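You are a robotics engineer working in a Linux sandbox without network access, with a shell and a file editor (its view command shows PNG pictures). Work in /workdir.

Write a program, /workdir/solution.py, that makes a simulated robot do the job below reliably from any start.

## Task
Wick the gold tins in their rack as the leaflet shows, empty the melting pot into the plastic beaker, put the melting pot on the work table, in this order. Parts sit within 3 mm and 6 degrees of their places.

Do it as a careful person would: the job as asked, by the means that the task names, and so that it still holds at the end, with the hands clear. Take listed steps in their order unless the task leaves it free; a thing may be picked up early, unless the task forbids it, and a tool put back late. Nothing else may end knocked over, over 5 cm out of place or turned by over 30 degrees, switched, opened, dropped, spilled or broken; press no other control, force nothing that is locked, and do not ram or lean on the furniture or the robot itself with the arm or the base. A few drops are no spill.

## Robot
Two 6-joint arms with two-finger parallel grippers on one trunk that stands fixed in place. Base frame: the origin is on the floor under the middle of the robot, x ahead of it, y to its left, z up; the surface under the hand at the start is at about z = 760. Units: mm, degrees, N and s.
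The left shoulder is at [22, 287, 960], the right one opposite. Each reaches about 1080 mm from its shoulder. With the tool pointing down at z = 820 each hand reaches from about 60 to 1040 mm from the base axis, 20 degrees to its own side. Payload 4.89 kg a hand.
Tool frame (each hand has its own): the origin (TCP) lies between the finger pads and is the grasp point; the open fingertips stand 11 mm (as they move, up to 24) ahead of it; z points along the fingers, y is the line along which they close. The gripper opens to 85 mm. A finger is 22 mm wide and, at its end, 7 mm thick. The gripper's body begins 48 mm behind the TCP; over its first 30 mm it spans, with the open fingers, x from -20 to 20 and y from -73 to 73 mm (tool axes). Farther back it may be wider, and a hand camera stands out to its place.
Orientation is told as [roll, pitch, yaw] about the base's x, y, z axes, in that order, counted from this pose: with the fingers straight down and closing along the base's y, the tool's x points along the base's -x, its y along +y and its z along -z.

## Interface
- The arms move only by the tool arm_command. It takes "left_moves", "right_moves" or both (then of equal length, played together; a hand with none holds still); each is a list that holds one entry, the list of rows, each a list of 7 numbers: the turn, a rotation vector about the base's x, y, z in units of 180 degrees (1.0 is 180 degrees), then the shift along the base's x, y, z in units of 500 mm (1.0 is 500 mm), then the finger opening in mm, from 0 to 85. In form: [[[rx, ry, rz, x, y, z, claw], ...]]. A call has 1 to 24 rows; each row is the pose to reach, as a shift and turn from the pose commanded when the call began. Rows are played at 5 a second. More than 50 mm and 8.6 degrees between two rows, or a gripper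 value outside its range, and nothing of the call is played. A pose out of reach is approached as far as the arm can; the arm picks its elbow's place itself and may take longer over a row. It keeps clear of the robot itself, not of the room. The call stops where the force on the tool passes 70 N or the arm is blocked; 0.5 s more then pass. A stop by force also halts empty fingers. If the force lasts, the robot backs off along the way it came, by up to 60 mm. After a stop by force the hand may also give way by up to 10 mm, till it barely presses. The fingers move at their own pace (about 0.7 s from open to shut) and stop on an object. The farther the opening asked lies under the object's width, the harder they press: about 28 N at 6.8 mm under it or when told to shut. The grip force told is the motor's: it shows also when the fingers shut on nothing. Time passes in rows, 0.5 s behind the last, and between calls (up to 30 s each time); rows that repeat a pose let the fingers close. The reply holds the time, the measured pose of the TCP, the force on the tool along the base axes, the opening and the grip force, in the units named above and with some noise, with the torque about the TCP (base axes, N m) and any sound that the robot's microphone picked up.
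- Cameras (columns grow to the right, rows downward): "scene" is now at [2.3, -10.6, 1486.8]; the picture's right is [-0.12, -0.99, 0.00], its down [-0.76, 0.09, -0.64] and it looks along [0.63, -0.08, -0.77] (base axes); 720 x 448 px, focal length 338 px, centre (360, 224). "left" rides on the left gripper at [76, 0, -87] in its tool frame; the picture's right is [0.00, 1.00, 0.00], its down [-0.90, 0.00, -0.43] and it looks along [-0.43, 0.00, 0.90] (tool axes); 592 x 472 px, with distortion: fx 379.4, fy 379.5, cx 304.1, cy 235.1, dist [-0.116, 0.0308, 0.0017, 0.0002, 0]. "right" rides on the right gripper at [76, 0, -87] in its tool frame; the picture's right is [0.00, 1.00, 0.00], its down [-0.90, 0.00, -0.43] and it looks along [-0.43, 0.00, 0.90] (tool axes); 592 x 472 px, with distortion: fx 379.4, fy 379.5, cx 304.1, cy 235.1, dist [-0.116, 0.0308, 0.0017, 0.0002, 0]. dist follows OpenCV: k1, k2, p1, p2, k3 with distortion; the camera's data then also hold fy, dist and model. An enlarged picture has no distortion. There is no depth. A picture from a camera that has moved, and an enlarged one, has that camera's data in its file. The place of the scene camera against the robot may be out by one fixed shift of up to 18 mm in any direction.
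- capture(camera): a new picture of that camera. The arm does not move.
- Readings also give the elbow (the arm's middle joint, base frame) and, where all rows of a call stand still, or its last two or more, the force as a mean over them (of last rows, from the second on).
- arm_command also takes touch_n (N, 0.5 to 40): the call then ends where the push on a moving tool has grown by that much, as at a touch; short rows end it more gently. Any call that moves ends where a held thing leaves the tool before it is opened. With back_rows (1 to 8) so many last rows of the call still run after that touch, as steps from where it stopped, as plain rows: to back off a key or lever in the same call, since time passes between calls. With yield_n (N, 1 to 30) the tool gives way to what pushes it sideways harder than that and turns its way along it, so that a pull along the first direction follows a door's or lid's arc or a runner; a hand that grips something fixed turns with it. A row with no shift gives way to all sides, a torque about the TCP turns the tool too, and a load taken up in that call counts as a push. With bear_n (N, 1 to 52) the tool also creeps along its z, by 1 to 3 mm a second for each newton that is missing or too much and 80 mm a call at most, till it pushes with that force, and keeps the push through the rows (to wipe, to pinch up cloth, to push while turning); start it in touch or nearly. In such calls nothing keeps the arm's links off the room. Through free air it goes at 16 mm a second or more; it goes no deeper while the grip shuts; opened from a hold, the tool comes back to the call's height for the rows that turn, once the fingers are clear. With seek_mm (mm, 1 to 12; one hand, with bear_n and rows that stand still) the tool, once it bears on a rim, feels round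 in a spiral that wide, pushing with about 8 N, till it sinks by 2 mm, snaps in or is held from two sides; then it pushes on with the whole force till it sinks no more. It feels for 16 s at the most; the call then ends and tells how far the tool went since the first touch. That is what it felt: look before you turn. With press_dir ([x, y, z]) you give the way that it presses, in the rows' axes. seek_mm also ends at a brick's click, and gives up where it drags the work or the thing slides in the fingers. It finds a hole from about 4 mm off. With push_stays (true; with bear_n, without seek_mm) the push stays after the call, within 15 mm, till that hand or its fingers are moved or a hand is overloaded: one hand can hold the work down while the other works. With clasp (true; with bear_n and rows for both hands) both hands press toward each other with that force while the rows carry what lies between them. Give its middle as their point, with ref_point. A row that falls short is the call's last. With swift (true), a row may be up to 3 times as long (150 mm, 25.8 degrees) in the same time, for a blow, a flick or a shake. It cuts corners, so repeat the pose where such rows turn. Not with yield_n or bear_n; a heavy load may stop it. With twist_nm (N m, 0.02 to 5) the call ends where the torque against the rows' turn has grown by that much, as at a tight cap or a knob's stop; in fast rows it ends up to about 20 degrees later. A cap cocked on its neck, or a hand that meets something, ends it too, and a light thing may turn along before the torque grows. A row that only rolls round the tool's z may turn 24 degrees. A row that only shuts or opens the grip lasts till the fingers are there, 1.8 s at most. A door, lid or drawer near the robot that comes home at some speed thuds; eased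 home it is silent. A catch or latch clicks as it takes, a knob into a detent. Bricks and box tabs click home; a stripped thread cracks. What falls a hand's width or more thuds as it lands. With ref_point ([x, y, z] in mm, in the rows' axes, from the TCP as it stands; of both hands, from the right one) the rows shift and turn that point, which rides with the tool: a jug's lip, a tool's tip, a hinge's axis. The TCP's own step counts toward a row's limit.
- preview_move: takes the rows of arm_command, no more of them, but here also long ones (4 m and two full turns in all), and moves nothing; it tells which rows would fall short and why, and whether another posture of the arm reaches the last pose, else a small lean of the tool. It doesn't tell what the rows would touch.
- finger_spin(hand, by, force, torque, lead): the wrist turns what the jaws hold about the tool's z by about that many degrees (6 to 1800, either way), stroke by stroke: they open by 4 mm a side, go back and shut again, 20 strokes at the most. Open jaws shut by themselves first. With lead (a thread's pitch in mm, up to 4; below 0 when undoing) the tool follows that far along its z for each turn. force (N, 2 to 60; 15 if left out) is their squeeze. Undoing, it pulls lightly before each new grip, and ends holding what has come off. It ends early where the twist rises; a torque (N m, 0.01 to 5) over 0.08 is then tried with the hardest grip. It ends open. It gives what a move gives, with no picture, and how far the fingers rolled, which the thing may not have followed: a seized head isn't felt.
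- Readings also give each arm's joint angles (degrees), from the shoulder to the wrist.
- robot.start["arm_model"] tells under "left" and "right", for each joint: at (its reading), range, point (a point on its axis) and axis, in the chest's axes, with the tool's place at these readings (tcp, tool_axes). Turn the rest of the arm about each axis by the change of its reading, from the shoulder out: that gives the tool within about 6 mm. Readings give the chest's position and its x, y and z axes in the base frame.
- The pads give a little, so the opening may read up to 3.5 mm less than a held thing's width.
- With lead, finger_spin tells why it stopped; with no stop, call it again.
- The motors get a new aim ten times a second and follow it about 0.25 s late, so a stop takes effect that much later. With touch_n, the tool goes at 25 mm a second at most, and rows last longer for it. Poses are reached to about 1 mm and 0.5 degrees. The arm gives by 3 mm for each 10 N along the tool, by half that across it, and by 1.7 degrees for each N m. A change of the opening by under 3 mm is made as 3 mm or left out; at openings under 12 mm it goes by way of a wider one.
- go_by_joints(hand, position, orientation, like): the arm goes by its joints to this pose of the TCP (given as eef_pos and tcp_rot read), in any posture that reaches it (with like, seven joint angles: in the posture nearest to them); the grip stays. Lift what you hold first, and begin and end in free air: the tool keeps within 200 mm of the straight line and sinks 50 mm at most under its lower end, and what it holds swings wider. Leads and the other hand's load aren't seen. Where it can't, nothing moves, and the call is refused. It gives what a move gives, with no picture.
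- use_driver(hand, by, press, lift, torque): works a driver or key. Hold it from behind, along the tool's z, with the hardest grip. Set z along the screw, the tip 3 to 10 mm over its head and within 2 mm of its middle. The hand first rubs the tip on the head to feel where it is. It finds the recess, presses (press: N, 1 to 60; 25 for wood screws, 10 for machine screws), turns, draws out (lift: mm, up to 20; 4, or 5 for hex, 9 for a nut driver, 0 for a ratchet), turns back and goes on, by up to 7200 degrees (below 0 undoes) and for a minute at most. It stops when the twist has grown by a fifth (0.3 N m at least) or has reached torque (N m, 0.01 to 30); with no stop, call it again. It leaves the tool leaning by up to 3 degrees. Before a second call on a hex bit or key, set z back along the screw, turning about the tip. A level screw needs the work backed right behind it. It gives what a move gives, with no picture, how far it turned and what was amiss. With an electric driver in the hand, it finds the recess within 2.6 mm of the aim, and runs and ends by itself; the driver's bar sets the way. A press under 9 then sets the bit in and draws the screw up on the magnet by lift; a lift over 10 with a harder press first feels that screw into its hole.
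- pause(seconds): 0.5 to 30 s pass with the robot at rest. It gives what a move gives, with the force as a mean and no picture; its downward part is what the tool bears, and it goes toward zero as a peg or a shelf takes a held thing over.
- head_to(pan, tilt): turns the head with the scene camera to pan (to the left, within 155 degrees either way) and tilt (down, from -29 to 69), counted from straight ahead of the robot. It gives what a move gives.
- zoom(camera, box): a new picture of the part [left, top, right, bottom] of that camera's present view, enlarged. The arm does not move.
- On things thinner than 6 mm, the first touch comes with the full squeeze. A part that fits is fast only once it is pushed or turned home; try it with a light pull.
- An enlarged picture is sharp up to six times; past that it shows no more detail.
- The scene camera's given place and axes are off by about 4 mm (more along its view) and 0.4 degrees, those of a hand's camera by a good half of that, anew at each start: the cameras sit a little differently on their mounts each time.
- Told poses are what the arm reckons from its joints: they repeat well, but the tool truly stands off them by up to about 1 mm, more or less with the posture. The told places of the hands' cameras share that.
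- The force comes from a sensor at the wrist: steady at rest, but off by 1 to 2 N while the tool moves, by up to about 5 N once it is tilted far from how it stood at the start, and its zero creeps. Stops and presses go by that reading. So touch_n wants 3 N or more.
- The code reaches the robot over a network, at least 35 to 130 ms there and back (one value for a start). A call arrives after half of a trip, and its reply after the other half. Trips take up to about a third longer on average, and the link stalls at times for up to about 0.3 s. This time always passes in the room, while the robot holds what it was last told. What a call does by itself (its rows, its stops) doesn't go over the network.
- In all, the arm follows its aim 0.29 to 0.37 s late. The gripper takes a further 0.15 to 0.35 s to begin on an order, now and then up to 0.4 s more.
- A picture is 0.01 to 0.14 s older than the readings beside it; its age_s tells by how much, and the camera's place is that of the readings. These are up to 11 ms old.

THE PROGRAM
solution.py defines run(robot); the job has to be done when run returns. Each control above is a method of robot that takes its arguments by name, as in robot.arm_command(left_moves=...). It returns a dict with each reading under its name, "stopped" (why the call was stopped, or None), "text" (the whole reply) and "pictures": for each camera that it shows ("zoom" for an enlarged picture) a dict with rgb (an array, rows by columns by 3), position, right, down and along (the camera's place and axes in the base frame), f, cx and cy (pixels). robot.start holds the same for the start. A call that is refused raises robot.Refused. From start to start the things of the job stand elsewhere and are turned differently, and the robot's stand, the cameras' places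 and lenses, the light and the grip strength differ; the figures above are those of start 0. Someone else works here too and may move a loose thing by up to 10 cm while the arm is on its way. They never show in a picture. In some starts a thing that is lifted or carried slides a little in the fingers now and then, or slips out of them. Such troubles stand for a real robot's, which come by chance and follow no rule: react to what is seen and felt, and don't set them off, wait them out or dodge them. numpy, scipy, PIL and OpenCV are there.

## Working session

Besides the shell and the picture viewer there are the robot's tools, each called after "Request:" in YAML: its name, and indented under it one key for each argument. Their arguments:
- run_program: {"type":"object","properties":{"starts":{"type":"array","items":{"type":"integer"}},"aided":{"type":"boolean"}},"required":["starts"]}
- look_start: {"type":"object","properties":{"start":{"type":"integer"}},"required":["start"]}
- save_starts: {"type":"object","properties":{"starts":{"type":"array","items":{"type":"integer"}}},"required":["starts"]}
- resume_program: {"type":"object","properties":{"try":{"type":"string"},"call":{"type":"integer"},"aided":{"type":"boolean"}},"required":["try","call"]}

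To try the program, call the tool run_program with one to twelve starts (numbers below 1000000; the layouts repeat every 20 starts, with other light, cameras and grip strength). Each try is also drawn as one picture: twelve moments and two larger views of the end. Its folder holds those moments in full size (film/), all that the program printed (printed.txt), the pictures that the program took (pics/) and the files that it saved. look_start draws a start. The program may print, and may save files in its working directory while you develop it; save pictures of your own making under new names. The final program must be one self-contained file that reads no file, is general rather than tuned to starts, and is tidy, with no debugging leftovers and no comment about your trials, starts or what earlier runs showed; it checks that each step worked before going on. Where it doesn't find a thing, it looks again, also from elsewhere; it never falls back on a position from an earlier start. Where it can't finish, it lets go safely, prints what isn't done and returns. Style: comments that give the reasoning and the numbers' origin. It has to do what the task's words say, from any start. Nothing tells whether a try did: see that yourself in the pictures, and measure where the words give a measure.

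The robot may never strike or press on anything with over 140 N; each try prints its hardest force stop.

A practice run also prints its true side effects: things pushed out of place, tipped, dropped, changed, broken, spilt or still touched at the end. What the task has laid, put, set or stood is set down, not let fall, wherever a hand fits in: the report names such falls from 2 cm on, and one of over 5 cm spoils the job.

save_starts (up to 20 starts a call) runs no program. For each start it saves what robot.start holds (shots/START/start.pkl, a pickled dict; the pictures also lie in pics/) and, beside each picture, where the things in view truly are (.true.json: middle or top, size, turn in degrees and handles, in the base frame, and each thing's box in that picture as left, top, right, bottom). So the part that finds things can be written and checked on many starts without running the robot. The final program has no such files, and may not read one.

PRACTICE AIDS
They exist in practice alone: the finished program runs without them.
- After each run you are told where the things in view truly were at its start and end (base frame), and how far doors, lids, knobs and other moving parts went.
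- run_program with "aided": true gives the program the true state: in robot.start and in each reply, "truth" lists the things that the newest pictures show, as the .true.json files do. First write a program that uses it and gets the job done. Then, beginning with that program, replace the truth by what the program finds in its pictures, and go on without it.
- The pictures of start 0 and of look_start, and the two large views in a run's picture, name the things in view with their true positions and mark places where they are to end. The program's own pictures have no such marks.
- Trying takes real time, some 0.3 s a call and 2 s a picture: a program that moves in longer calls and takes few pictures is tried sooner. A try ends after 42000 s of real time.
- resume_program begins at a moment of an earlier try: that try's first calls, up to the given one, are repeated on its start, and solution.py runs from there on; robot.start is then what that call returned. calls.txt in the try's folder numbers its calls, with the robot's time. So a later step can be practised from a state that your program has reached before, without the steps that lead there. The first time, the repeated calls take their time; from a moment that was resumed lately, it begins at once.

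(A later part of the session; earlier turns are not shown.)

```bash
cd /workdir; tail -22 runs/045_start312/dev.txt | cut -c1-200; sed -n 1,91p src/e_job.py; sed -n 128,196p src/e_job.py; sed -n 226,330p src/e_job.py
```

```text
36 t115 fetch tin_outline [440.05 153.61 763.26] d [ 0.23 -0.19  0.  ] rot [0. 0. 0.] s0.94
   call 50   grip 36.8 9.0 [0. 0. 0.] None False
   call 53   rack [421.03 -14.65 760.34] 9.6 0.93
42 t128 measure_held held_tin_outline [ 0.25  0.12 32.44] d [ 0.01  0.12 -1.19] rot [-0.1  0.4  0. ] s1.00
   call 60   put tin tool [0.02 0.15] high 0.1 [-0.5  0.   0.7] 36.8 8.9 [ 0.   0.1 -0.1] True
   call 64   rack [421.03 -14.66 760.08] 9.6 0.91
48 t146 look_at_seat TIN_RIM [395.69 -50.61 772.08] d [ 0.06 -0.22  0.  ] rot [-0.5  0.7 -0. ] s0.97
49 t149 fetch tin_outline [354.15 208.24 763.37] d [0.25 0.01 0.  ] rot [0. 0. 0.] s0.94
   call 71   grip 36.8 8.5 [0. 0. 0.] None False
   call 74   rack [421.   -14.81 759.94] 9.5 0.93
55 t163 measure_held held_tin_outline [-0.3   0.06 32.31] d [-0.39  0.06 -0.61] rot [-0.2  0.5 -0. ] s1.00
   call 81   put tin tool [0.13 0.11] high 0.6 [-0.4 -0.3  0.8] 36.8 9.0 [-30.    0.1   0.7] True
   call 85   rack [420.99 -14.99 759.93] 9.5 0.87
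61 t180 look_at_seat TIN_RIM [446.46  20.81 771.93] d [0.03 0.1  0.  ] rot [ 0.7  0.3 -0. ] s1.00
62 t183 fetch tin_outline [424.78 223.63 762.97] d [ 0.5  -0.49  0.  ] rot [0. 0. 0.] s0.94
   call 92   grip 36.8 5.7 [-30.   0.   0.] None False
   call 95   rack [421.03 -15.05 759.9 ] 9.5 0.94
68 t197 measure_held held_tin_outline [ 0.13  0.15 31.63] d [ 0.54  0.15 -1.5 ] rot [-0.2  0.4  0. ] s1.00
   call 102   put tin tool [-0.52  0.19] high 0.3 [1.4 0.1 1.6] 36.8 5.3 [-30.   -1.6  -0.1] True
   call 106   rack [420.96 -14.73 760.14] 9.6 0.79
79 t214 look_at_seat TIN_RIM [385.38  10.39 772.14] d [ 0.14 -0.3   0.  ] rot [0.9 0.2 0. ] s0.99
   call 127 Stopped, as the rack can't be made out. Not done: standing the wicks and laying the bars, emptying the melting pot, putting the melting pot on the table.
# ---------------------------------------------------------------- what is where

@dataclasses.dataclass(eq=False)
class Kind:
    """How a kind of part is seen, held and seated."""

    name: str
    half_size: tuple
    outline: object
    spot: object  # finds upright ones
    least_score: float  # that spot gives a true one
    levels: tuple  # the heights that it may stand at: (beside the rack, on the rack)
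    spot_fallen: object
    least_support: float  # that a fit gives a true one
    wide: float  # the opening to come down with
    narrow: float  # the same where there is little room
    shut: float  # the opening to hold with
    grip_height: float  # of the fingertips over the part's foot
    side_grips: list  # for a lying part: the fingertips' height over its foot and their reach past its axis
    most_lean: float  # of the tool when seating it
    seats: list  # in the rack's frame
    slack: float  # how far from its seat it may sit

    @property
    def is_round(self):
        return self.half_size[0] == self.half_size[1]

    def middle(self, thing):
        return thing.at(self.half_size[2] * UP)

    def corners(self, thing):
        """Points that a part lies within."""
        around = ring(0, 0, 0, 1.05, 12)[:, :2] if self.is_round else itertools.product((-1, 1), (-1, 1))
        return thing.at(np.array([(x, y, z) for x, y in around for z in (0, 2)]) * self.half_size)

    def fit_freely(self, guess, views):
        thing = fit(self.outline, guess, views, (4, 4, 4, 10, 10, 10), (5, 2.5, 1.2, 0.8))
        thing.support -= 0.1  # a fit with more freedom has to be clearly better than an upright one
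        return thing

    def measure(self, guess, views):
        """Fits a part to several pictures: upright, or leaning a little."""
        fits = [fit(self.outline, guess, views, (3, 3, 3, 0, 0, 0 if self.is_round else 3))]
        for way in range(0, 360, 60) if fits[0].support < 0.7 else ():
            axes = turn(spin(way)[:, 0], 10) @ guess.axes
            fits.append(self.fit_freely(Thing(self.middle(guess) - self.half_size[2] * axes[:, 2], axes), views))
        return max(fits, key=lambda thing: thing.support)

    def balls(self, thing):
        if self is WICK:
            return balls(thing, [stroke((0, 0, 0), (0, 0, WICK_HEIGHT), 10)], 3)
        if self is TIN:
            return balls(thing, [ring(0, 0, z, TIN_RADIUS, 30) for z in (0, TIN_HEIGHT / 2, TIN_HEIGHT)], 0)
        return balls(thing, [oblong(*self.half_size[:2], BAR_HEIGHT, 4)], 0)


# A tin is foil, so the jaws are asked for just 3 mm under its width. They take its upper 9 mm, as it sinks
# 8 mm into the rack; leaning by over 15 degrees, a fingertip's corner would meet the rack first.
TIN = Kind("tin", (TIN_RADIUS, TIN_RADIUS, TIN_HEIGHT / 2), tin_outline,
           spot=spot_tins, least_score=0.7, levels=((BOARD_FLOOR, 0.0), (POCKET_FLOOR, RACK_TOP)),
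           spot_fallen=fallen_tins, least_support=0.5, wide=52, narrow=45, shut=35, grip_height=10, side_grips=[(1, 9)],
           most_lean=15, seats=[(x, y, z) for x, y, z in POCKETS.tolist()], slack=2.5)
# A wick is taken by its top, so the fingers stay over the tin and hide little of the tab. It has 2.4 mm of play
# in the bar's hole, of which the bar's own error may take 0.9.
WICK = Kind("wick", (TAB_RADIUS, TAB_RADIUS, WICK_HEIGHT / 2), wick_outline,
            spot=spot_wicks, least_score=0.4, levels=((1.0, BOARD_TOP - 2), (WICK_FLOOR, RACK_TOP)),
            spot_fallen=fallen_wicks, least_support=0.55, wide=18, narrow=10, shut=0, grip_height=27,
            side_grips=[(height, 3.3) for height in (6, 13, 20, 27)],
            most_lean=30, seats=[(x, y, WICK_FLOOR) for x, y, _ in POCKETS.tolist()], slack=1.5)
# A bar is taken by its middle, between the wicks.
BAR = Kind("bar", (82, 8, BAR_HEIGHT / 2), BAR_OUTLINE,
           spot=spot_bars, least_score=0.7, levels=((RAIL_TOP, 0.0), (PIN_SHOULDER,)),
           spot_fallen=fallen_bars, least_support=0.62, wide=30, narrow=22, shut=12, grip_height=0.5, side_grips=[],
           most_lean=30, seats=[(0, y, PIN_SHOULDER) for y in (-31, 31)], slack=2.5)


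class Bench:
    """What is known of the table, how to find out more, and how to move over it."""

    def __init__(self, robot):
        self.robot = robot
        self.left, self.right = Arm(robot, "left"), Arm(robot, "right")
        self.table = {self.left: TABLE, self.right: TABLE}
        self.rack = self.beaker = self.pot = self.leaflet = None
        self.loose = {TIN: [], WICK: [], BAR: []}  # parts that wait
        self.placed = {TIN: {}, WICK: {}, BAR: {}}  # by seat, in the rack's frame
        self.store = {}  # about where each kind of part was found
        self.homes = {}  # for each kind, flat places to set it aside on

    # ------------------------------------------------------------ moving

        return views

    # ------------------------------------------------------------ finding things

    def overview(self):
        """Rough places from the scene camera, with the head turned further to each side if need be."""
        pan, tilt = self.robot.start["head pan, tilt"]
        for arm in (self.left, self.right):
            self.park(arm)
        for shift in (0, 25, -25):
            if shift:
                self.robot.head_to(pan=pan + shift, tilt=tilt)
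            views = [View(self.robot.capture(camera="scene")["pictures"]["scene"])]
            middle, half = (550, 0), (300, 520)  # what the hands can reach of the table
            rack = spot_rack(views, middle, half, TABLE)
            if self.rack is None and rack.support > 0.72:
                self.rack = rack
            for kind in (TIN, BAR):
                things = kind.spot(views, middle, half, TABLE + kind.levels[0][0])[:len(kind.seats)]
                places = [thing.pos for thing in things if thing.support > kind.least_score]
                if places and kind not in self.store:
                    self.store[kind] = np.mean(places, 0)
            if self.rack is not None and len(self.store) == 2:
                self.store[WICK] = self.store[BAR] - [30, 0, 0]  # the wicks stand round the bars' board
                return spot_pot(views, (720, 250), 280, TABLE + HOT_PLATE + POT_DEPTH)[0]
        raise Trouble("the rack, the tins and the bars aren't all in sight")

    def calibrated(self, arm, views):
        result = calibrate(views, TABLE)
        if result is None:
            raise Trouble(f"the {arm.name} camera sees too little of the cloth to measure with")
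        arm.camera_error, self.table[arm] = result
        return [view.corrected(arm.camera_error) for view in views]

    def survey_left(self):
        """The left hand's camera measures itself, the tins, the pot and the beaker, all from well above them."""
        pot = self.overview()
        arm, tins = self.left, self.store[TIN]
        between = (tins + pot.pos) / 2 * [1, 1, 0] + [20, -30, TABLE + 60]
        back = self.views_of(arm, between + [0, 100, 0], [(420, 0, 15)])
        back += self.views_of(arm, between, [(400, 40, 38), (420, 0, 25), (400, -40, 38)])
        views = self.calibrated(arm, back + self.views_of(arm, tins, [(340, -60, 30), (300, 0, 20), (330, 70, 15)]))
        self.look_at_rack(arm)
        self.note(arm, TIN, views[len(back):], tins, 160)
        self.homes[TIN] = list(self.loose[TIN])
        self.find_pot(views[:len(back)], between)
        self.find_beaker(arm, views[:len(back)], between, 280)

    def survey_right(self):
        """The right hand's camera measures the leaflet first, from above its top, as the wrist works close to it."""
        arm, board = self.right, self.store[WICK] * [1, 1, 0] + TABLE * UP
        views = []
        for shift in ((60, -230, 130), (60, -330, 160), (160, -200, 160)):
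            for along, stand in ((-50, (400, -30, 30)), (0, (400, -50, 45)), (60, (400, -75, 40))):
                views += self.views_of(arm, board + shift + [along, 0, 0], [stand])
            self.leaflet = find_leaflet(views, TABLE)
            if self.leaflet is not None:
                break
        else:
            raise Trouble("the leaflet isn't in sight, so the right arm can't keep clear of it")
        far = len(views)
        views = self.calibrated(arm, views + self.views_of(arm, board, [(330, -130, 35), (330, -90, 42), (330, -45, 42), (300, 0, 25)]))
        self.leaflet = find_leaflet(views[:far], self.table[arm]) or self.leaflet
        for kind in (BAR, WICK):
            self.note(arm, kind, views[far:], board, 160)
        self.homes[BAR] = list(self.loose[BAR])
        # Not the places on the wicks' board, which are recessed.
        self.homes[WICK] = self.homes[TIN] + [wick for wick in self.loose[WICK] if wick.pos[2] < self.table[arm] + 2]

    def find_beaker(self, arm, views, middle, half):
        """The clear beaker is faint from afar, so the likeliest places are looked at closely."""
        table = self.table[arm]
        for shift in ((0, 0, 0), (0, 120, 0), (0, -120, 0), None):
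            guesses = spot_beaker(views, middle, half, table)[:3] if len(views) > 1 else []
            if any(self.measure_beaker(arm, guess) for guess in guesses if guess.support > 0.3):
                return
            if shift is not None:
                yaw = heading(middle - arm.shoulder)
                stands = [(420, yaw + 30, 42), (380, yaw, 28), (420, yaw - 30, 42), (520, yaw, 52)]
                views = self.views_of(arm, np.r_[middle[:2], table + 60] + shift, stands, half + 50)
        raise Trouble("the beaker isn't in sight")

    def measure_rack(self, arm, load=None):
        """Measures the rack anew, as it is loose. False if the picture doesn't show it well enough."""
        view = arm.look()
        if load is not None:
            blank(open_view(view), view, arm.pos + load @ arm.axes.T)
        edges = np.vstack([RACK_EDGE, SHOULDERS] + [ring(*seat[:2], RACK_TOP, 20, 28) for seat in TIN.seats if seat not in self.placed[TIN]])
        # The bars hide much of the rack, so their own edges have to stand in.
        bars = [np.c_[bar.at(BAR_OUTLINE[:, :3]), BAR_OUTLINE[:, 3:]] for bar in self.placed[BAR].values()]

        def best_near(guess):
            bare = np.ones_like(open_view(view))
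            for kind in (TIN, BAR):
                for thing in self.placed[kind].values():
                    blank(bare, view, guess.at(kind.corners(thing)))
            outline = np.vstack([edges[sample(bare, view.project(guess.at(edges[:, :3]))[None])[0] > 0.99]] + bars)
            # Several starts, as the rack's lower edge runs close beside its upper one.
            starts = [Thing(guess.pos + [x, y, 0], guess.axes) for x, y in ((0, 0), (2.5, 0), (-2.5, 0), (0, 2.5), (0, -2.5))]
            return max((fit(outline, start, [view], (4, 4, 1, 0, 0, 4)) for start in starts), key=lambda rack: rack.support)

        rack = best_near(self.rack)
        if rack.support < 0.8:
            guess = spot_rack_edges([view], self.rack.pos, 110, self.table[arm])
            guess.axes = spin(self.rack.yaw + wrap(guess.yaw - self.rack.yaw, 180))
            if apart(guess.pos, self.rack.pos) < 130:  # nobody moves it further
                rack = max(rack, best_near(guess), key=lambda rack: rack.support)
        print("  rack", rack.pos.round(2), round(rack.yaw, 1), round(rack.support, 2))
        if rack.support > 0.7:
            self.rack = rack
        return rack.support > 0.7

    def look_at_rack(self, arm):
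        """Measures the rack with an empty hand; from higher up and from other sides if need be."""
        away = heading(self.rack.pos - arm.shoulder)
        for stand in ((260, 0, 20), (260, -50, 20), (330, away, 35), (380, 0, 20), (380, -60, 20), (420, away, 45)):
            with contextlib.suppress(NoWay):
                self.travel(arm, *arm.camera_at(self.rack.at(RACK_TOP * UP), *stand))
                if self.measure_rack(arm):
                    return
        raise Trouble("the rack can't be made out")

    def on_rack(self, points):
        """Whether any of these points is over the rack."""
        return bool((np.abs((points - self.rack.pos) @ self.rack.axes)[..., :2] < (88, 60)).all(-1).any())

    def book(self, kind, seat, thing):
        """Books a part as placed if it sits on this seat."""
        local = thing.seen_from(self.rack.pos, self.rack.axes)
        in_line = kind.is_round or abs(wrap(local.yaw, 180)) < 3
        if apart(local.pos, seat) < kind.slack and abs(local.pos[2] - seat[2]) < 3 and local.tilt < 5 and in_line:
            self.placed[kind][seat] = local
        return seat in self.placed[kind]

    def note(self, arm, kind, views, middle, half, fallen=False):
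        """Renews what is known of the loose parts of a kind within half mm of a place."""
        if len(views) < 2:
            return
        found = []
        for on_rack, levels in enumerate(kind.levels):
            for level in levels:
                found += [kind.measure(guess, views) for guess in kind.spot(views, middle, half, self.table[arm] + level)
                          if guess.support > kind.least_score and self.on_rack(guess.pos) == on_rack]
        if fallen:
            found += [kind.fit_freely(guess, views) for guess in kind.spot_fallen(views, middle, half, self.table[arm])]
        loose = [thing for thing in self.loose[kind] if np.abs(thing.pos - middle)[:2].max() > half - 10]
        taken = [kind.middle(thing) for thing in loose] + [self.rack.at(kind.middle(thing)) for thing in self.placed[kind].values()]
        taken += [self.rack.at(pin + z * UP) for pin in PINS for z in (RACK_TOP, PIN_SHOULDER, PIN_TOP)] * (kind is WICK)
        for thing in sorted(found, key=lambda thing: -thing.support):
            alone = all(np.linalg.norm(kind.middle(thing) - place) > max(14, kind.half_size[1]) for place in taken)
            if alone and thing.support > kind.least_support + 0.08 * (len(views) < 3):  # two pictures agree by chance more easily
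                loose.append(right_way_round(thing, views) if kind is TIN and fallen else thing)
                taken.append(kind.middle(thing))
        self.loose[kind] = loose
        print("  note", kind.name, middle.round(), len(views), [(kind.middle(t).round(1).tolist(), round(t.tilt), round(t.support, 2)) for t in loose])

    def find(self, arm, kind, place):
        """Looks for the parts that aren't accounted for: first at this place, then wherever else they may be."""
        if arm.pos[2] < TABLE + 130:
            arm.move(np.r_[arm.aim_pos[:2], TABLE + 130], step=10.0)
        arm.claw = 85.0
        self.look_at_rack(arm)
        rack, store = self.rack.pos, self.store[kind]
        around = [centre + [ahead, 0, 0] for ahead in (0, 130, -130) for centre in (store, rack)]
        for middle in [place] + around + [store + 130 * unit(store - rack), rack - 130 * unit(store - rack)]:
            middle = np.r_[middle[:2], self.table[arm] + 10]
            stands = [(330, yaw, slant) for yaw, slant in ((-100, 38), (-50, 38), (0, 25), (60, 20))]
            self.note(arm, kind, self.views_of(arm, middle, stands, 110 + kind.half_size[0]), middle, 115, fallen=True)
            if len(self.loose[kind]) + len(self.placed[kind]) >= len(kind.seats):
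                return
        if not self.loose[kind]:  # else the missing one may yet show, under another
            raise Trouble(f"a {kind.name} is nowhere to be seen")
```

```bash
cd /workdir; ls; ls runs/045_start312; wc -l src/*.py; sed -n 100,140p runs/045_start312/calls.txt | cut -c1-260
```

```text
__pycache__
build.sh
dev
dev.txt
pics
runs
shots
solution.py
src
start0
tab.py
calls.txt
dev.txt
film
film.png
fits.pkl
moves.pkl
pics
printed.txt
solution.py
   282 src/a_base.py
   333 src/b_vision.py
   397 src/c_things.py
    85 src/d_room.py
   328 src/e_job.py
   354 src/f_wicking.py
   383 src/g_pouring.py
  2162 total
100 204.2 s arm_command
101 205.5 s arm_command
102 208.4 s arm_command
103 210.3 s arm_command
104 212.6 s arm_command
105 214.0 s arm_command
106 214.0 s capture
107 215.1 s zoom
108 219.6 s arm_command
109 222.2 s arm_command
110 224.9 s arm_command
111 225.0 s capture
112 227.5 s arm_command
113 227.6 s capture
114 231.1 s arm_command
115 231.2 s capture
116 232.9 s arm_command
117 233.9 s arm_command
118 235.4 s arm_command
119 236.4 s arm_command
120 237.4 s arm_command
121 238.4 s arm_command
122 240.0 s arm_command
123 241.0 s arm_command
124 242.1 s arm_command
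125 243.1 s arm_command
126 244.2 s arm_command
127 245.2 s arm_command
128 248.2 s arm_command
```

```bash
cd /workdir; cat src/e_job.py
```

```text
# ---------------------------------------------------------------- what is where

@dataclasses.dataclass(eq=False)
class Kind:
    """How a kind of part is seen, held and seated."""

    name: str
    half_size: tuple
    outline: object
    spot: object  # finds upright ones
    least_score: float  # that spot gives a true one
    levels: tuple  # the heights that it may stand at: (beside the rack, on the rack)
    spot_fallen: object
    least_support: float  # that a fit gives a true one
    wide: float  # the opening to come down with
    narrow: float  # the same where there is little room
    shut: float  # the opening to hold with
    grip_height: float  # of the fingertips over the part's foot
    side_grips: list  # for a lying part: the fingertips' height over its foot and their reach past its axis
    most_lean: float  # of the tool when seating it
    seats: list  # in the rack's frame
    slack: float  # how far from its seat it may sit

    @property
    def is_round(self):
        return self.half_size[0] == self.half_size[1]

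    def middle(self, thing):
        return thing.at(self.half_size[2] * UP)

    def corners(self, thing):
        """Points that a part lies within."""
        around = ring(0, 0, 0, 1.05, 12)[:, :2] if self.is_round else itertools.product((-1, 1), (-1, 1))
        return thing.at(np.array([(x, y, z) for x, y in around for z in (0, 2)]) * self.half_size)

    def fit_freely(self, guess, views):
        thing = fit(self.outline, guess, views, (4, 4, 4, 10, 10, 10), (5, 2.5, 1.2, 0.8))
        thing.support -= 0.1  # a fit with more freedom has to be clearly better than an upright one
        return thing

    def measure(self, guess, views):
        """Fits a part to several pictures: upright, or leaning a little."""
        fits = [fit(self.outline, guess, views, (3, 3, 3, 0, 0, 0 if self.is_round else 3))]
        for way in range(0, 360, 60) if fits[0].support < 0.7 else ():
            axes = turn(spin(way)[:, 0], 10) @ guess.axes
            fits.append(self.fit_freely(Thing(self.middle(guess) - self.half_size[2] * axes[:, 2], axes), views))
        return max(fits, key=lambda thing: thing.support)

    def balls(self, thing):
        if self is WICK:
            return balls(thing, [stroke((0, 0, 0), (0, 0, WICK_HEIGHT), 10)], 3)
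        if self is TIN:
            return balls(thing, [ring(0, 0, z, TIN_RADIUS, 30) for z in (0, TIN_HEIGHT / 2, TIN_HEIGHT)], 0)
        return balls(thing, [oblong(*self.half_size[:2], BAR_HEIGHT, 4)], 0)


# A tin is foil, so the jaws are asked for just 3 mm under its width. They take its upper 9 mm, as it sinks
# 8 mm into the rack; leaning by over 15 degrees, a fingertip's corner would meet the rack first.
TIN = Kind("tin", (TIN_RADIUS, TIN_RADIUS, TIN_HEIGHT / 2), tin_outline,
           spot=spot_tins, least_score=0.7, levels=((BOARD_FLOOR, 0.0), (POCKET_FLOOR, RACK_TOP)),
           spot_fallen=fallen_tins, least_support=0.5, wide=52, narrow=45, shut=35, grip_height=10, side_grips=[(1, 9)],
           most_lean=15, seats=[(x, y, z) for x, y, z in POCKETS.tolist()], slack=2.5)
# A wick is taken by its top, so the fingers stay over the tin and hide little of the tab. It has 2.4 mm of play
# in the bar's hole, of which the bar's own error may take 0.9.
WICK = Kind("wick", (TAB_RADIUS, TAB_RADIUS, WICK_HEIGHT / 2), wick_outline,
            spot=spot_wicks, least_score=0.4, levels=((1.0, BOARD_TOP - 2), (WICK_FLOOR, RACK_TOP)),
            spot_fallen=fallen_wicks, least_support=0.55, wide=18, narrow=10, shut=0, grip_height=27,
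            side_grips=[(height, 3.3) for height in (6, 13, 20, 27)],
            most_lean=30, seats=[(x, y, WICK_FLOOR) for x, y, _ in POCKETS.tolist()], slack=1.5)
# A bar is taken by its middle, between the wicks.
BAR = Kind("bar", (82, 8, BAR_HEIGHT / 2), BAR_OUTLINE,
           spot=spot_bars, least_score=0.7, levels=((RAIL_TOP, 0.0), (PIN_SHOULDER,)),
           spot_fallen=fallen_bars, least_support=0.62, wide=30, narrow=22, shut=12, grip_height=0.5, side_grips=[],
           most_lean=30, seats=[(0, y, PIN_SHOULDER) for y in (-31, 31)], slack=2.5)


class Bench:
    """What is known of the table, how to find out more, and how to move over it."""

    def __init__(self, robot):
        self.robot = robot
        self.left, self.right = Arm(robot, "left"), Arm(robot, "right")
        self.table = {self.left: TABLE, self.right: TABLE}
        self.rack = self.beaker = self.pot = self.leaflet = None
        self.loose = {TIN: [], WICK: [], BAR: []}  # parts that wait
        self.placed = {TIN: {}, WICK: {}, BAR: {}}  # by seat, in the rack's frame
        self.store = {}  # about where each kind of part was found
        self.homes = {}  # for each kind, flat places to set it aside on

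    # ------------------------------------------------------------ moving

    def obstacles(self, *without):
        found = [np.zeros((0, 4))]
        for thing, shape in ((self.leaflet, leaflet_balls), (self.beaker, beaker_balls), (self.pot, pot_balls), (self.rack, rack_balls)):
            if thing is not None and thing not in without:
                found.append(shape(thing))
        for kind in self.loose:
            found += [kind.balls(thing) for thing in self.loose[kind] if thing not in without]
            found += [kind.balls(thing.carried_by(self.rack.pos, self.rack.axes)) for thing in self.placed[kind].values()]
        return np.vstack(found)

    def travel(self, arm, pos, angles, load=None, **pace):
        """Goes by a clear way; load is a box in the tool's frame."""
        stops = route(arm, pos, angles, self.obstacles(), load)
        if stops is None:
            raise NoWay(f"the {arm.name} arm has no clear way")
        for stop, turned in stops:
            if np.linalg.norm(stop - arm.aim_pos) + np.abs(turned - arm.angles).sum() > 0.01:
                stopped = arm.move(stop, turned, **pace)
                if stopped:
                    raise (NoWay if stopped == FELL_SHORT else Trouble)(f"the {arm.name} arm didn't get through: {stopped}")

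    def park(self, arm):
        """High up at its own side, out of the scene camera's view of the table and of the other arm's way."""
        arm.claw = 85.0
        side = 1 if arm is self.left else -1
        self.travel(arm, (480, 440 * side, TABLE + 420), (180, 50, 0) if arm.flipped else (0, 0, 0))

    def views_of(self, arm, target, stands, margin=None):
        """Pictures of a place from stands (distance, yaw, slant); those that the arm can't take are left out."""
        views = []
        for stand in stands:
            pos, angles = arm.camera_at(target, *stand)
            if clearance(arm, pos, angles, arm.claw, self.obstacles()) > 8:
                with contextlib.suppress(NoWay):
                    self.travel(arm, pos, angles)
                    views.append(arm.look() if margin is None else arm.look(target, margin))
        return views

    # ------------------------------------------------------------ finding things

    def overview(self):
        """Rough places from the scene camera, with the head turned further to each side if need be."""
        pan, tilt = self.robot.start["head pan, tilt"]
        for arm in (self.left, self.right):
            self.park(arm)
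        for shift in (0, 25, -25):
            if shift:
                self.robot.head_to(pan=pan + shift, tilt=tilt)
            views = [View(self.robot.capture(camera="scene")["pictures"]["scene"])]
            middle, half = (550, 0), (300, 520)  # what the hands can reach of the table
            rack = spot_rack(views, middle, half, TABLE)
            if self.rack is None and rack.support > 0.72:
                self.rack = rack
            for kind in (TIN, BAR):
                things = kind.spot(views, middle, half, TABLE + kind.levels[0][0])[:len(kind.seats)]
                places = [thing.pos for thing in things if thing.support > kind.least_score]
                if places and kind not in self.store:
                    self.store[kind] = np.mean(places, 0)
            if self.rack is not None and len(self.store) == 2:
                self.store[WICK] = self.store[BAR] - [30, 0, 0]  # the wicks stand round the bars' board
                return spot_pot(views, (720, 250), 280, TABLE + HOT_PLATE + POT_DEPTH)[0]
        raise Trouble("the rack, the tins and the bars aren't all in sight")

    def calibrated(self, arm, views):
        result = calibrate(views, TABLE)
        if result is None:
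            raise Trouble(f"the {arm.name} camera sees too little of the cloth to measure with")
        arm.camera_error, self.table[arm] = result
        return [view.corrected(arm.camera_error) for view in views]

    def survey_left(self):
        """The left hand's camera measures itself, the tins, the pot and the beaker, all from well above them."""
        pot = self.overview()
        arm, tins = self.left, self.store[TIN]
        between = (tins + pot.pos) / 2 * [1, 1, 0] + [20, -30, TABLE + 60]
        back = self.views_of(arm, between + [0, 100, 0], [(420, 0, 15)])
        back += self.views_of(arm, between, [(400, 40, 38), (420, 0, 25), (400, -40, 38)])
        views = self.calibrated(arm, back + self.views_of(arm, tins, [(340, -60, 30), (300, 0, 20), (330, 70, 15)]))
        self.look_at_rack(arm)
        self.note(arm, TIN, views[len(back):], tins, 160)
        self.homes[TIN] = list(self.loose[TIN])
        self.find_pot(views[:len(back)], between)
        self.find_beaker(arm, views[:len(back)], between, 280)

    def survey_right(self):
        """The right hand's camera measures the leaflet first, from above its top, as the wrist works close to it."""
        arm, board = self.right, self.store[WICK] * [1, 1, 0] + TABLE * UP
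        views = []
        for shift in ((60, -230, 130), (60, -330, 160), (160, -200, 160)):
            for along, stand in ((-50, (400, -30, 30)), (0, (400, -50, 45)), (60, (400, -75, 40))):
                views += self.views_of(arm, board + shift + [along, 0, 0], [stand])
            self.leaflet = find_leaflet(views, TABLE)
            if self.leaflet is not None:
                break
        else:
            raise Trouble("the leaflet isn't in sight, so the right arm can't keep clear of it")
        far = len(views)
        views = self.calibrated(arm, views + self.views_of(arm, board, [(330, -130, 35), (330, -90, 42), (330, -45, 42), (300, 0, 25)]))
        self.leaflet = find_leaflet(views[:far], self.table[arm]) or self.leaflet
        for kind in (BAR, WICK):
            self.note(arm, kind, views[far:], board, 160)
        self.homes[BAR] = list(self.loose[BAR])
        # Not the places on the wicks' board, which are recessed.
        self.homes[WICK] = self.homes[TIN] + [wick for wick in self.loose[WICK] if wick.pos[2] < self.table[arm] + 2]

    def find_pot(self, views, middle):
        """It stands on the hot plate, unless it has slipped from the hand."""
        arm = self.left
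        rims = self.table[arm] + POT_DEPTH + np.array([HOT_PLATE, 0])
        for shift in ((0, 0, 0), (100, 150, 0), (100, -100, 0), None):
            for rim in rims if views else []:
                for guess in spot_pot(views, middle, 300, rim)[:2]:
                    pot = fit(POT_OUTLINE, guess, views, (4, 4, 0, 0, 0, 3))
                    if guess.support > 0.55 and pot.support > 0.4:
                        self.pot = pot
                        return
            if shift is not None:
                views = self.views_of(arm, np.r_[middle[:2], rims[0]] + shift, [(330, 25, 25), (330, -25, 25)])
        raise Trouble("the melting pot isn't in sight")

    def measure_beaker(self, arm, guess):
        """Books the beaker if it shows at about this place from two sides, as one picture can deceive.
        The hand stays at the second stand."""
        yaw, views = heading(guess.pos - arm.shoulder), []
        for distance, side, slant in ((300, -35, 30), (330, 35, 40), (400, 0, 45), (470, -22, 52), (470, 22, 52),
                                      (560, -12, 56), (560, 12, 58)):
            if len(views) < 2:
                views += self.views_of(arm, guess.pos - 30 * UP, [(distance, yaw + side, slant)], 75)
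        beaker = fit_beaker(guess, views) if len(views) == 2 else Thing(guess.pos)
        print("  beaker", arm.name, guess.pos.round(), beaker.pos.round(1), round(beaker.tilt), round(beaker.support, 2))
        if beaker.support > BEAKER_SHOWS:
            self.beaker = beaker
        return beaker.support > BEAKER_SHOWS

    def find_beaker(self, arm, views, middle, half):
        """The clear beaker is faint from afar, so the likeliest places are looked at closely."""
        table = self.table[arm]
        for shift in ((0, 0, 0), (0, 120, 0), (0, -120, 0), None):
            guesses = spot_beaker(views, middle, half, table)[:3] if len(views) > 1 else []
            if any(self.measure_beaker(arm, guess) for guess in guesses if guess.support > 0.3):
                return
            if shift is not None:
                yaw = heading(middle - arm.shoulder)
                stands = [(420, yaw + 30, 42), (380, yaw, 28), (420, yaw - 30, 42), (520, yaw, 52)]
                views = self.views_of(arm, np.r_[middle[:2], table + 60] + shift, stands, half + 50)
        raise Trouble("the beaker isn't in sight")

    def measure_rack(self, arm, load=None):
        """Measures the rack anew, as it is loose. False if the picture doesn't show it well enough."""
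        view = arm.look()
        if load is not None:
            blank(open_view(view), view, arm.pos + load @ arm.axes.T)
        edges = np.vstack([RACK_EDGE, SHOULDERS] + [ring(*seat[:2], RACK_TOP, 20, 28) for seat in TIN.seats if seat not in self.placed[TIN]])
        # The bars hide much of the rack, so their own edges have to stand in.
        bars = [np.c_[bar.at(BAR_OUTLINE[:, :3]), BAR_OUTLINE[:, 3:]] for bar in self.placed[BAR].values()]

        def best_near(guess):
            bare = np.ones_like(open_view(view))
            for kind in (TIN, BAR):
                for thing in self.placed[kind].values():
                    blank(bare, view, guess.at(kind.corners(thing)))
            outline = np.vstack([edges[sample(bare, view.project(guess.at(edges[:, :3]))[None])[0] > 0.99]] + bars)
            # Several starts, as the rack's lower edge runs close beside its upper one.
            starts = [Thing(guess.pos + [x, y, 0], guess.axes) for x, y in ((0, 0), (2.5, 0), (-2.5, 0), (0, 2.5), (0, -2.5))]
            return max((fit(outline, start, [view], (4, 4, 1, 0, 0, 4)) for start in starts), key=lambda rack: rack.support)

        rack = best_near(self.rack)
        if rack.support < 0.8:
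            guess = spot_rack_edges([view], self.rack.pos, 110, self.table[arm])
            guess.axes = spin(self.rack.yaw + wrap(guess.yaw - self.rack.yaw, 180))
            if apart(guess.pos, self.rack.pos) < 130:  # nobody moves it further
                rack = max(rack, best_near(guess), key=lambda rack: rack.support)
        print("  rack", rack.pos.round(2), round(rack.yaw, 1), round(rack.support, 2))
        if rack.support > 0.7:
            self.rack = rack
        return rack.support > 0.7

    def look_at_rack(self, arm):
        """Measures the rack with an empty hand; from higher up and from other sides if need be."""
        away = heading(self.rack.pos - arm.shoulder)
        for stand in ((260, 0, 20), (260, -50, 20), (330, away, 35), (380, 0, 20), (380, -60, 20), (420, away, 45)):
            with contextlib.suppress(NoWay):
                self.travel(arm, *arm.camera_at(self.rack.at(RACK_TOP * UP), *stand))
                if self.measure_rack(arm):
                    return
        raise Trouble("the rack can't be made out")

    def on_rack(self, points):
        """Whether any of these points is over the rack."""
        return bool((np.abs((points - self.rack.pos) @ self.rack.axes)[..., :2] < (88, 60)).all(-1).any())

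    def book(self, kind, seat, thing):
        """Books a part as placed if it sits on this seat."""
        local = thing.seen_from(self.rack.pos, self.rack.axes)
        in_line = kind.is_round or abs(wrap(local.yaw, 180)) < 3
        if apart(local.pos, seat) < kind.slack and abs(local.pos[2] - seat[2]) < 3 and local.tilt < 5 and in_line:
            self.placed[kind][seat] = local
        return seat in self.placed[kind]

    def note(self, arm, kind, views, middle, half, fallen=False):
        """Renews what is known of the loose parts of a kind within half mm of a place."""
        if len(views) < 2:
            return
        found = []
        for on_rack, levels in enumerate(kind.levels):
            for level in levels:
                found += [kind.measure(guess, views) for guess in kind.spot(views, middle, half, self.table[arm] + level)
                          if guess.support > kind.least_score and self.on_rack(guess.pos) == on_rack]
        if fallen:
            found += [kind.fit_freely(guess, views) for guess in kind.spot_fallen(views, middle, half, self.table[arm])]
        loose = [thing for thing in self.loose[kind] if np.abs(thing.pos - middle)[:2].max() > half - 10]
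        taken = [kind.middle(thing) for thing in loose] + [self.rack.at(kind.middle(thing)) for thing in self.placed[kind].values()]
        taken += [self.rack.at(pin + z * UP) for pin in PINS for z in (RACK_TOP, PIN_SHOULDER, PIN_TOP)] * (kind is WICK)
        for thing in sorted(found, key=lambda thing: -thing.support):
            alone = all(np.linalg.norm(kind.middle(thing) - place) > max(14, kind.half_size[1]) for place in taken)
            if alone and thing.support > kind.least_support + 0.08 * (len(views) < 3):  # two pictures agree by chance more easily
                loose.append(right_way_round(thing, views) if kind is TIN and fallen else thing)
                taken.append(kind.middle(thing))
        self.loose[kind] = loose
        print("  note", kind.name, middle.round(), len(views), [(kind.middle(t).round(1).tolist(), round(t.tilt), round(t.support, 2)) for t in loose])

    def find(self, arm, kind, place):
        """Looks for the parts that aren't accounted for: first at this place, then wherever else they may be."""
        if arm.pos[2] < TABLE + 130:
            arm.move(np.r_[arm.aim_pos[:2], TABLE + 130], step=10.0)
        arm.claw = 85.0
        self.look_at_rack(arm)
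        rack, store = self.rack.pos, self.store[kind]
        around = [centre + [ahead, 0, 0] for ahead in (0, 130, -130) for centre in (store, rack)]
        for middle in [place] + around + [store + 130 * unit(store - rack), rack - 130 * unit(store - rack)]:
            middle = np.r_[middle[:2], self.table[arm] + 10]
            stands = [(330, yaw, slant) for yaw, slant in ((-100, 38), (-50, 38), (0, 25), (60, 20))]
            self.note(arm, kind, self.views_of(arm, middle, stands, 110 + kind.half_size[0]), middle, 115, fallen=True)
            if len(self.loose[kind]) + len(self.placed[kind]) >= len(kind.seats):
                return
        if not self.loose[kind]:  # else the missing one may yet show, under another
            raise Trouble(f"a {kind.name} is nowhere to be seen")
```

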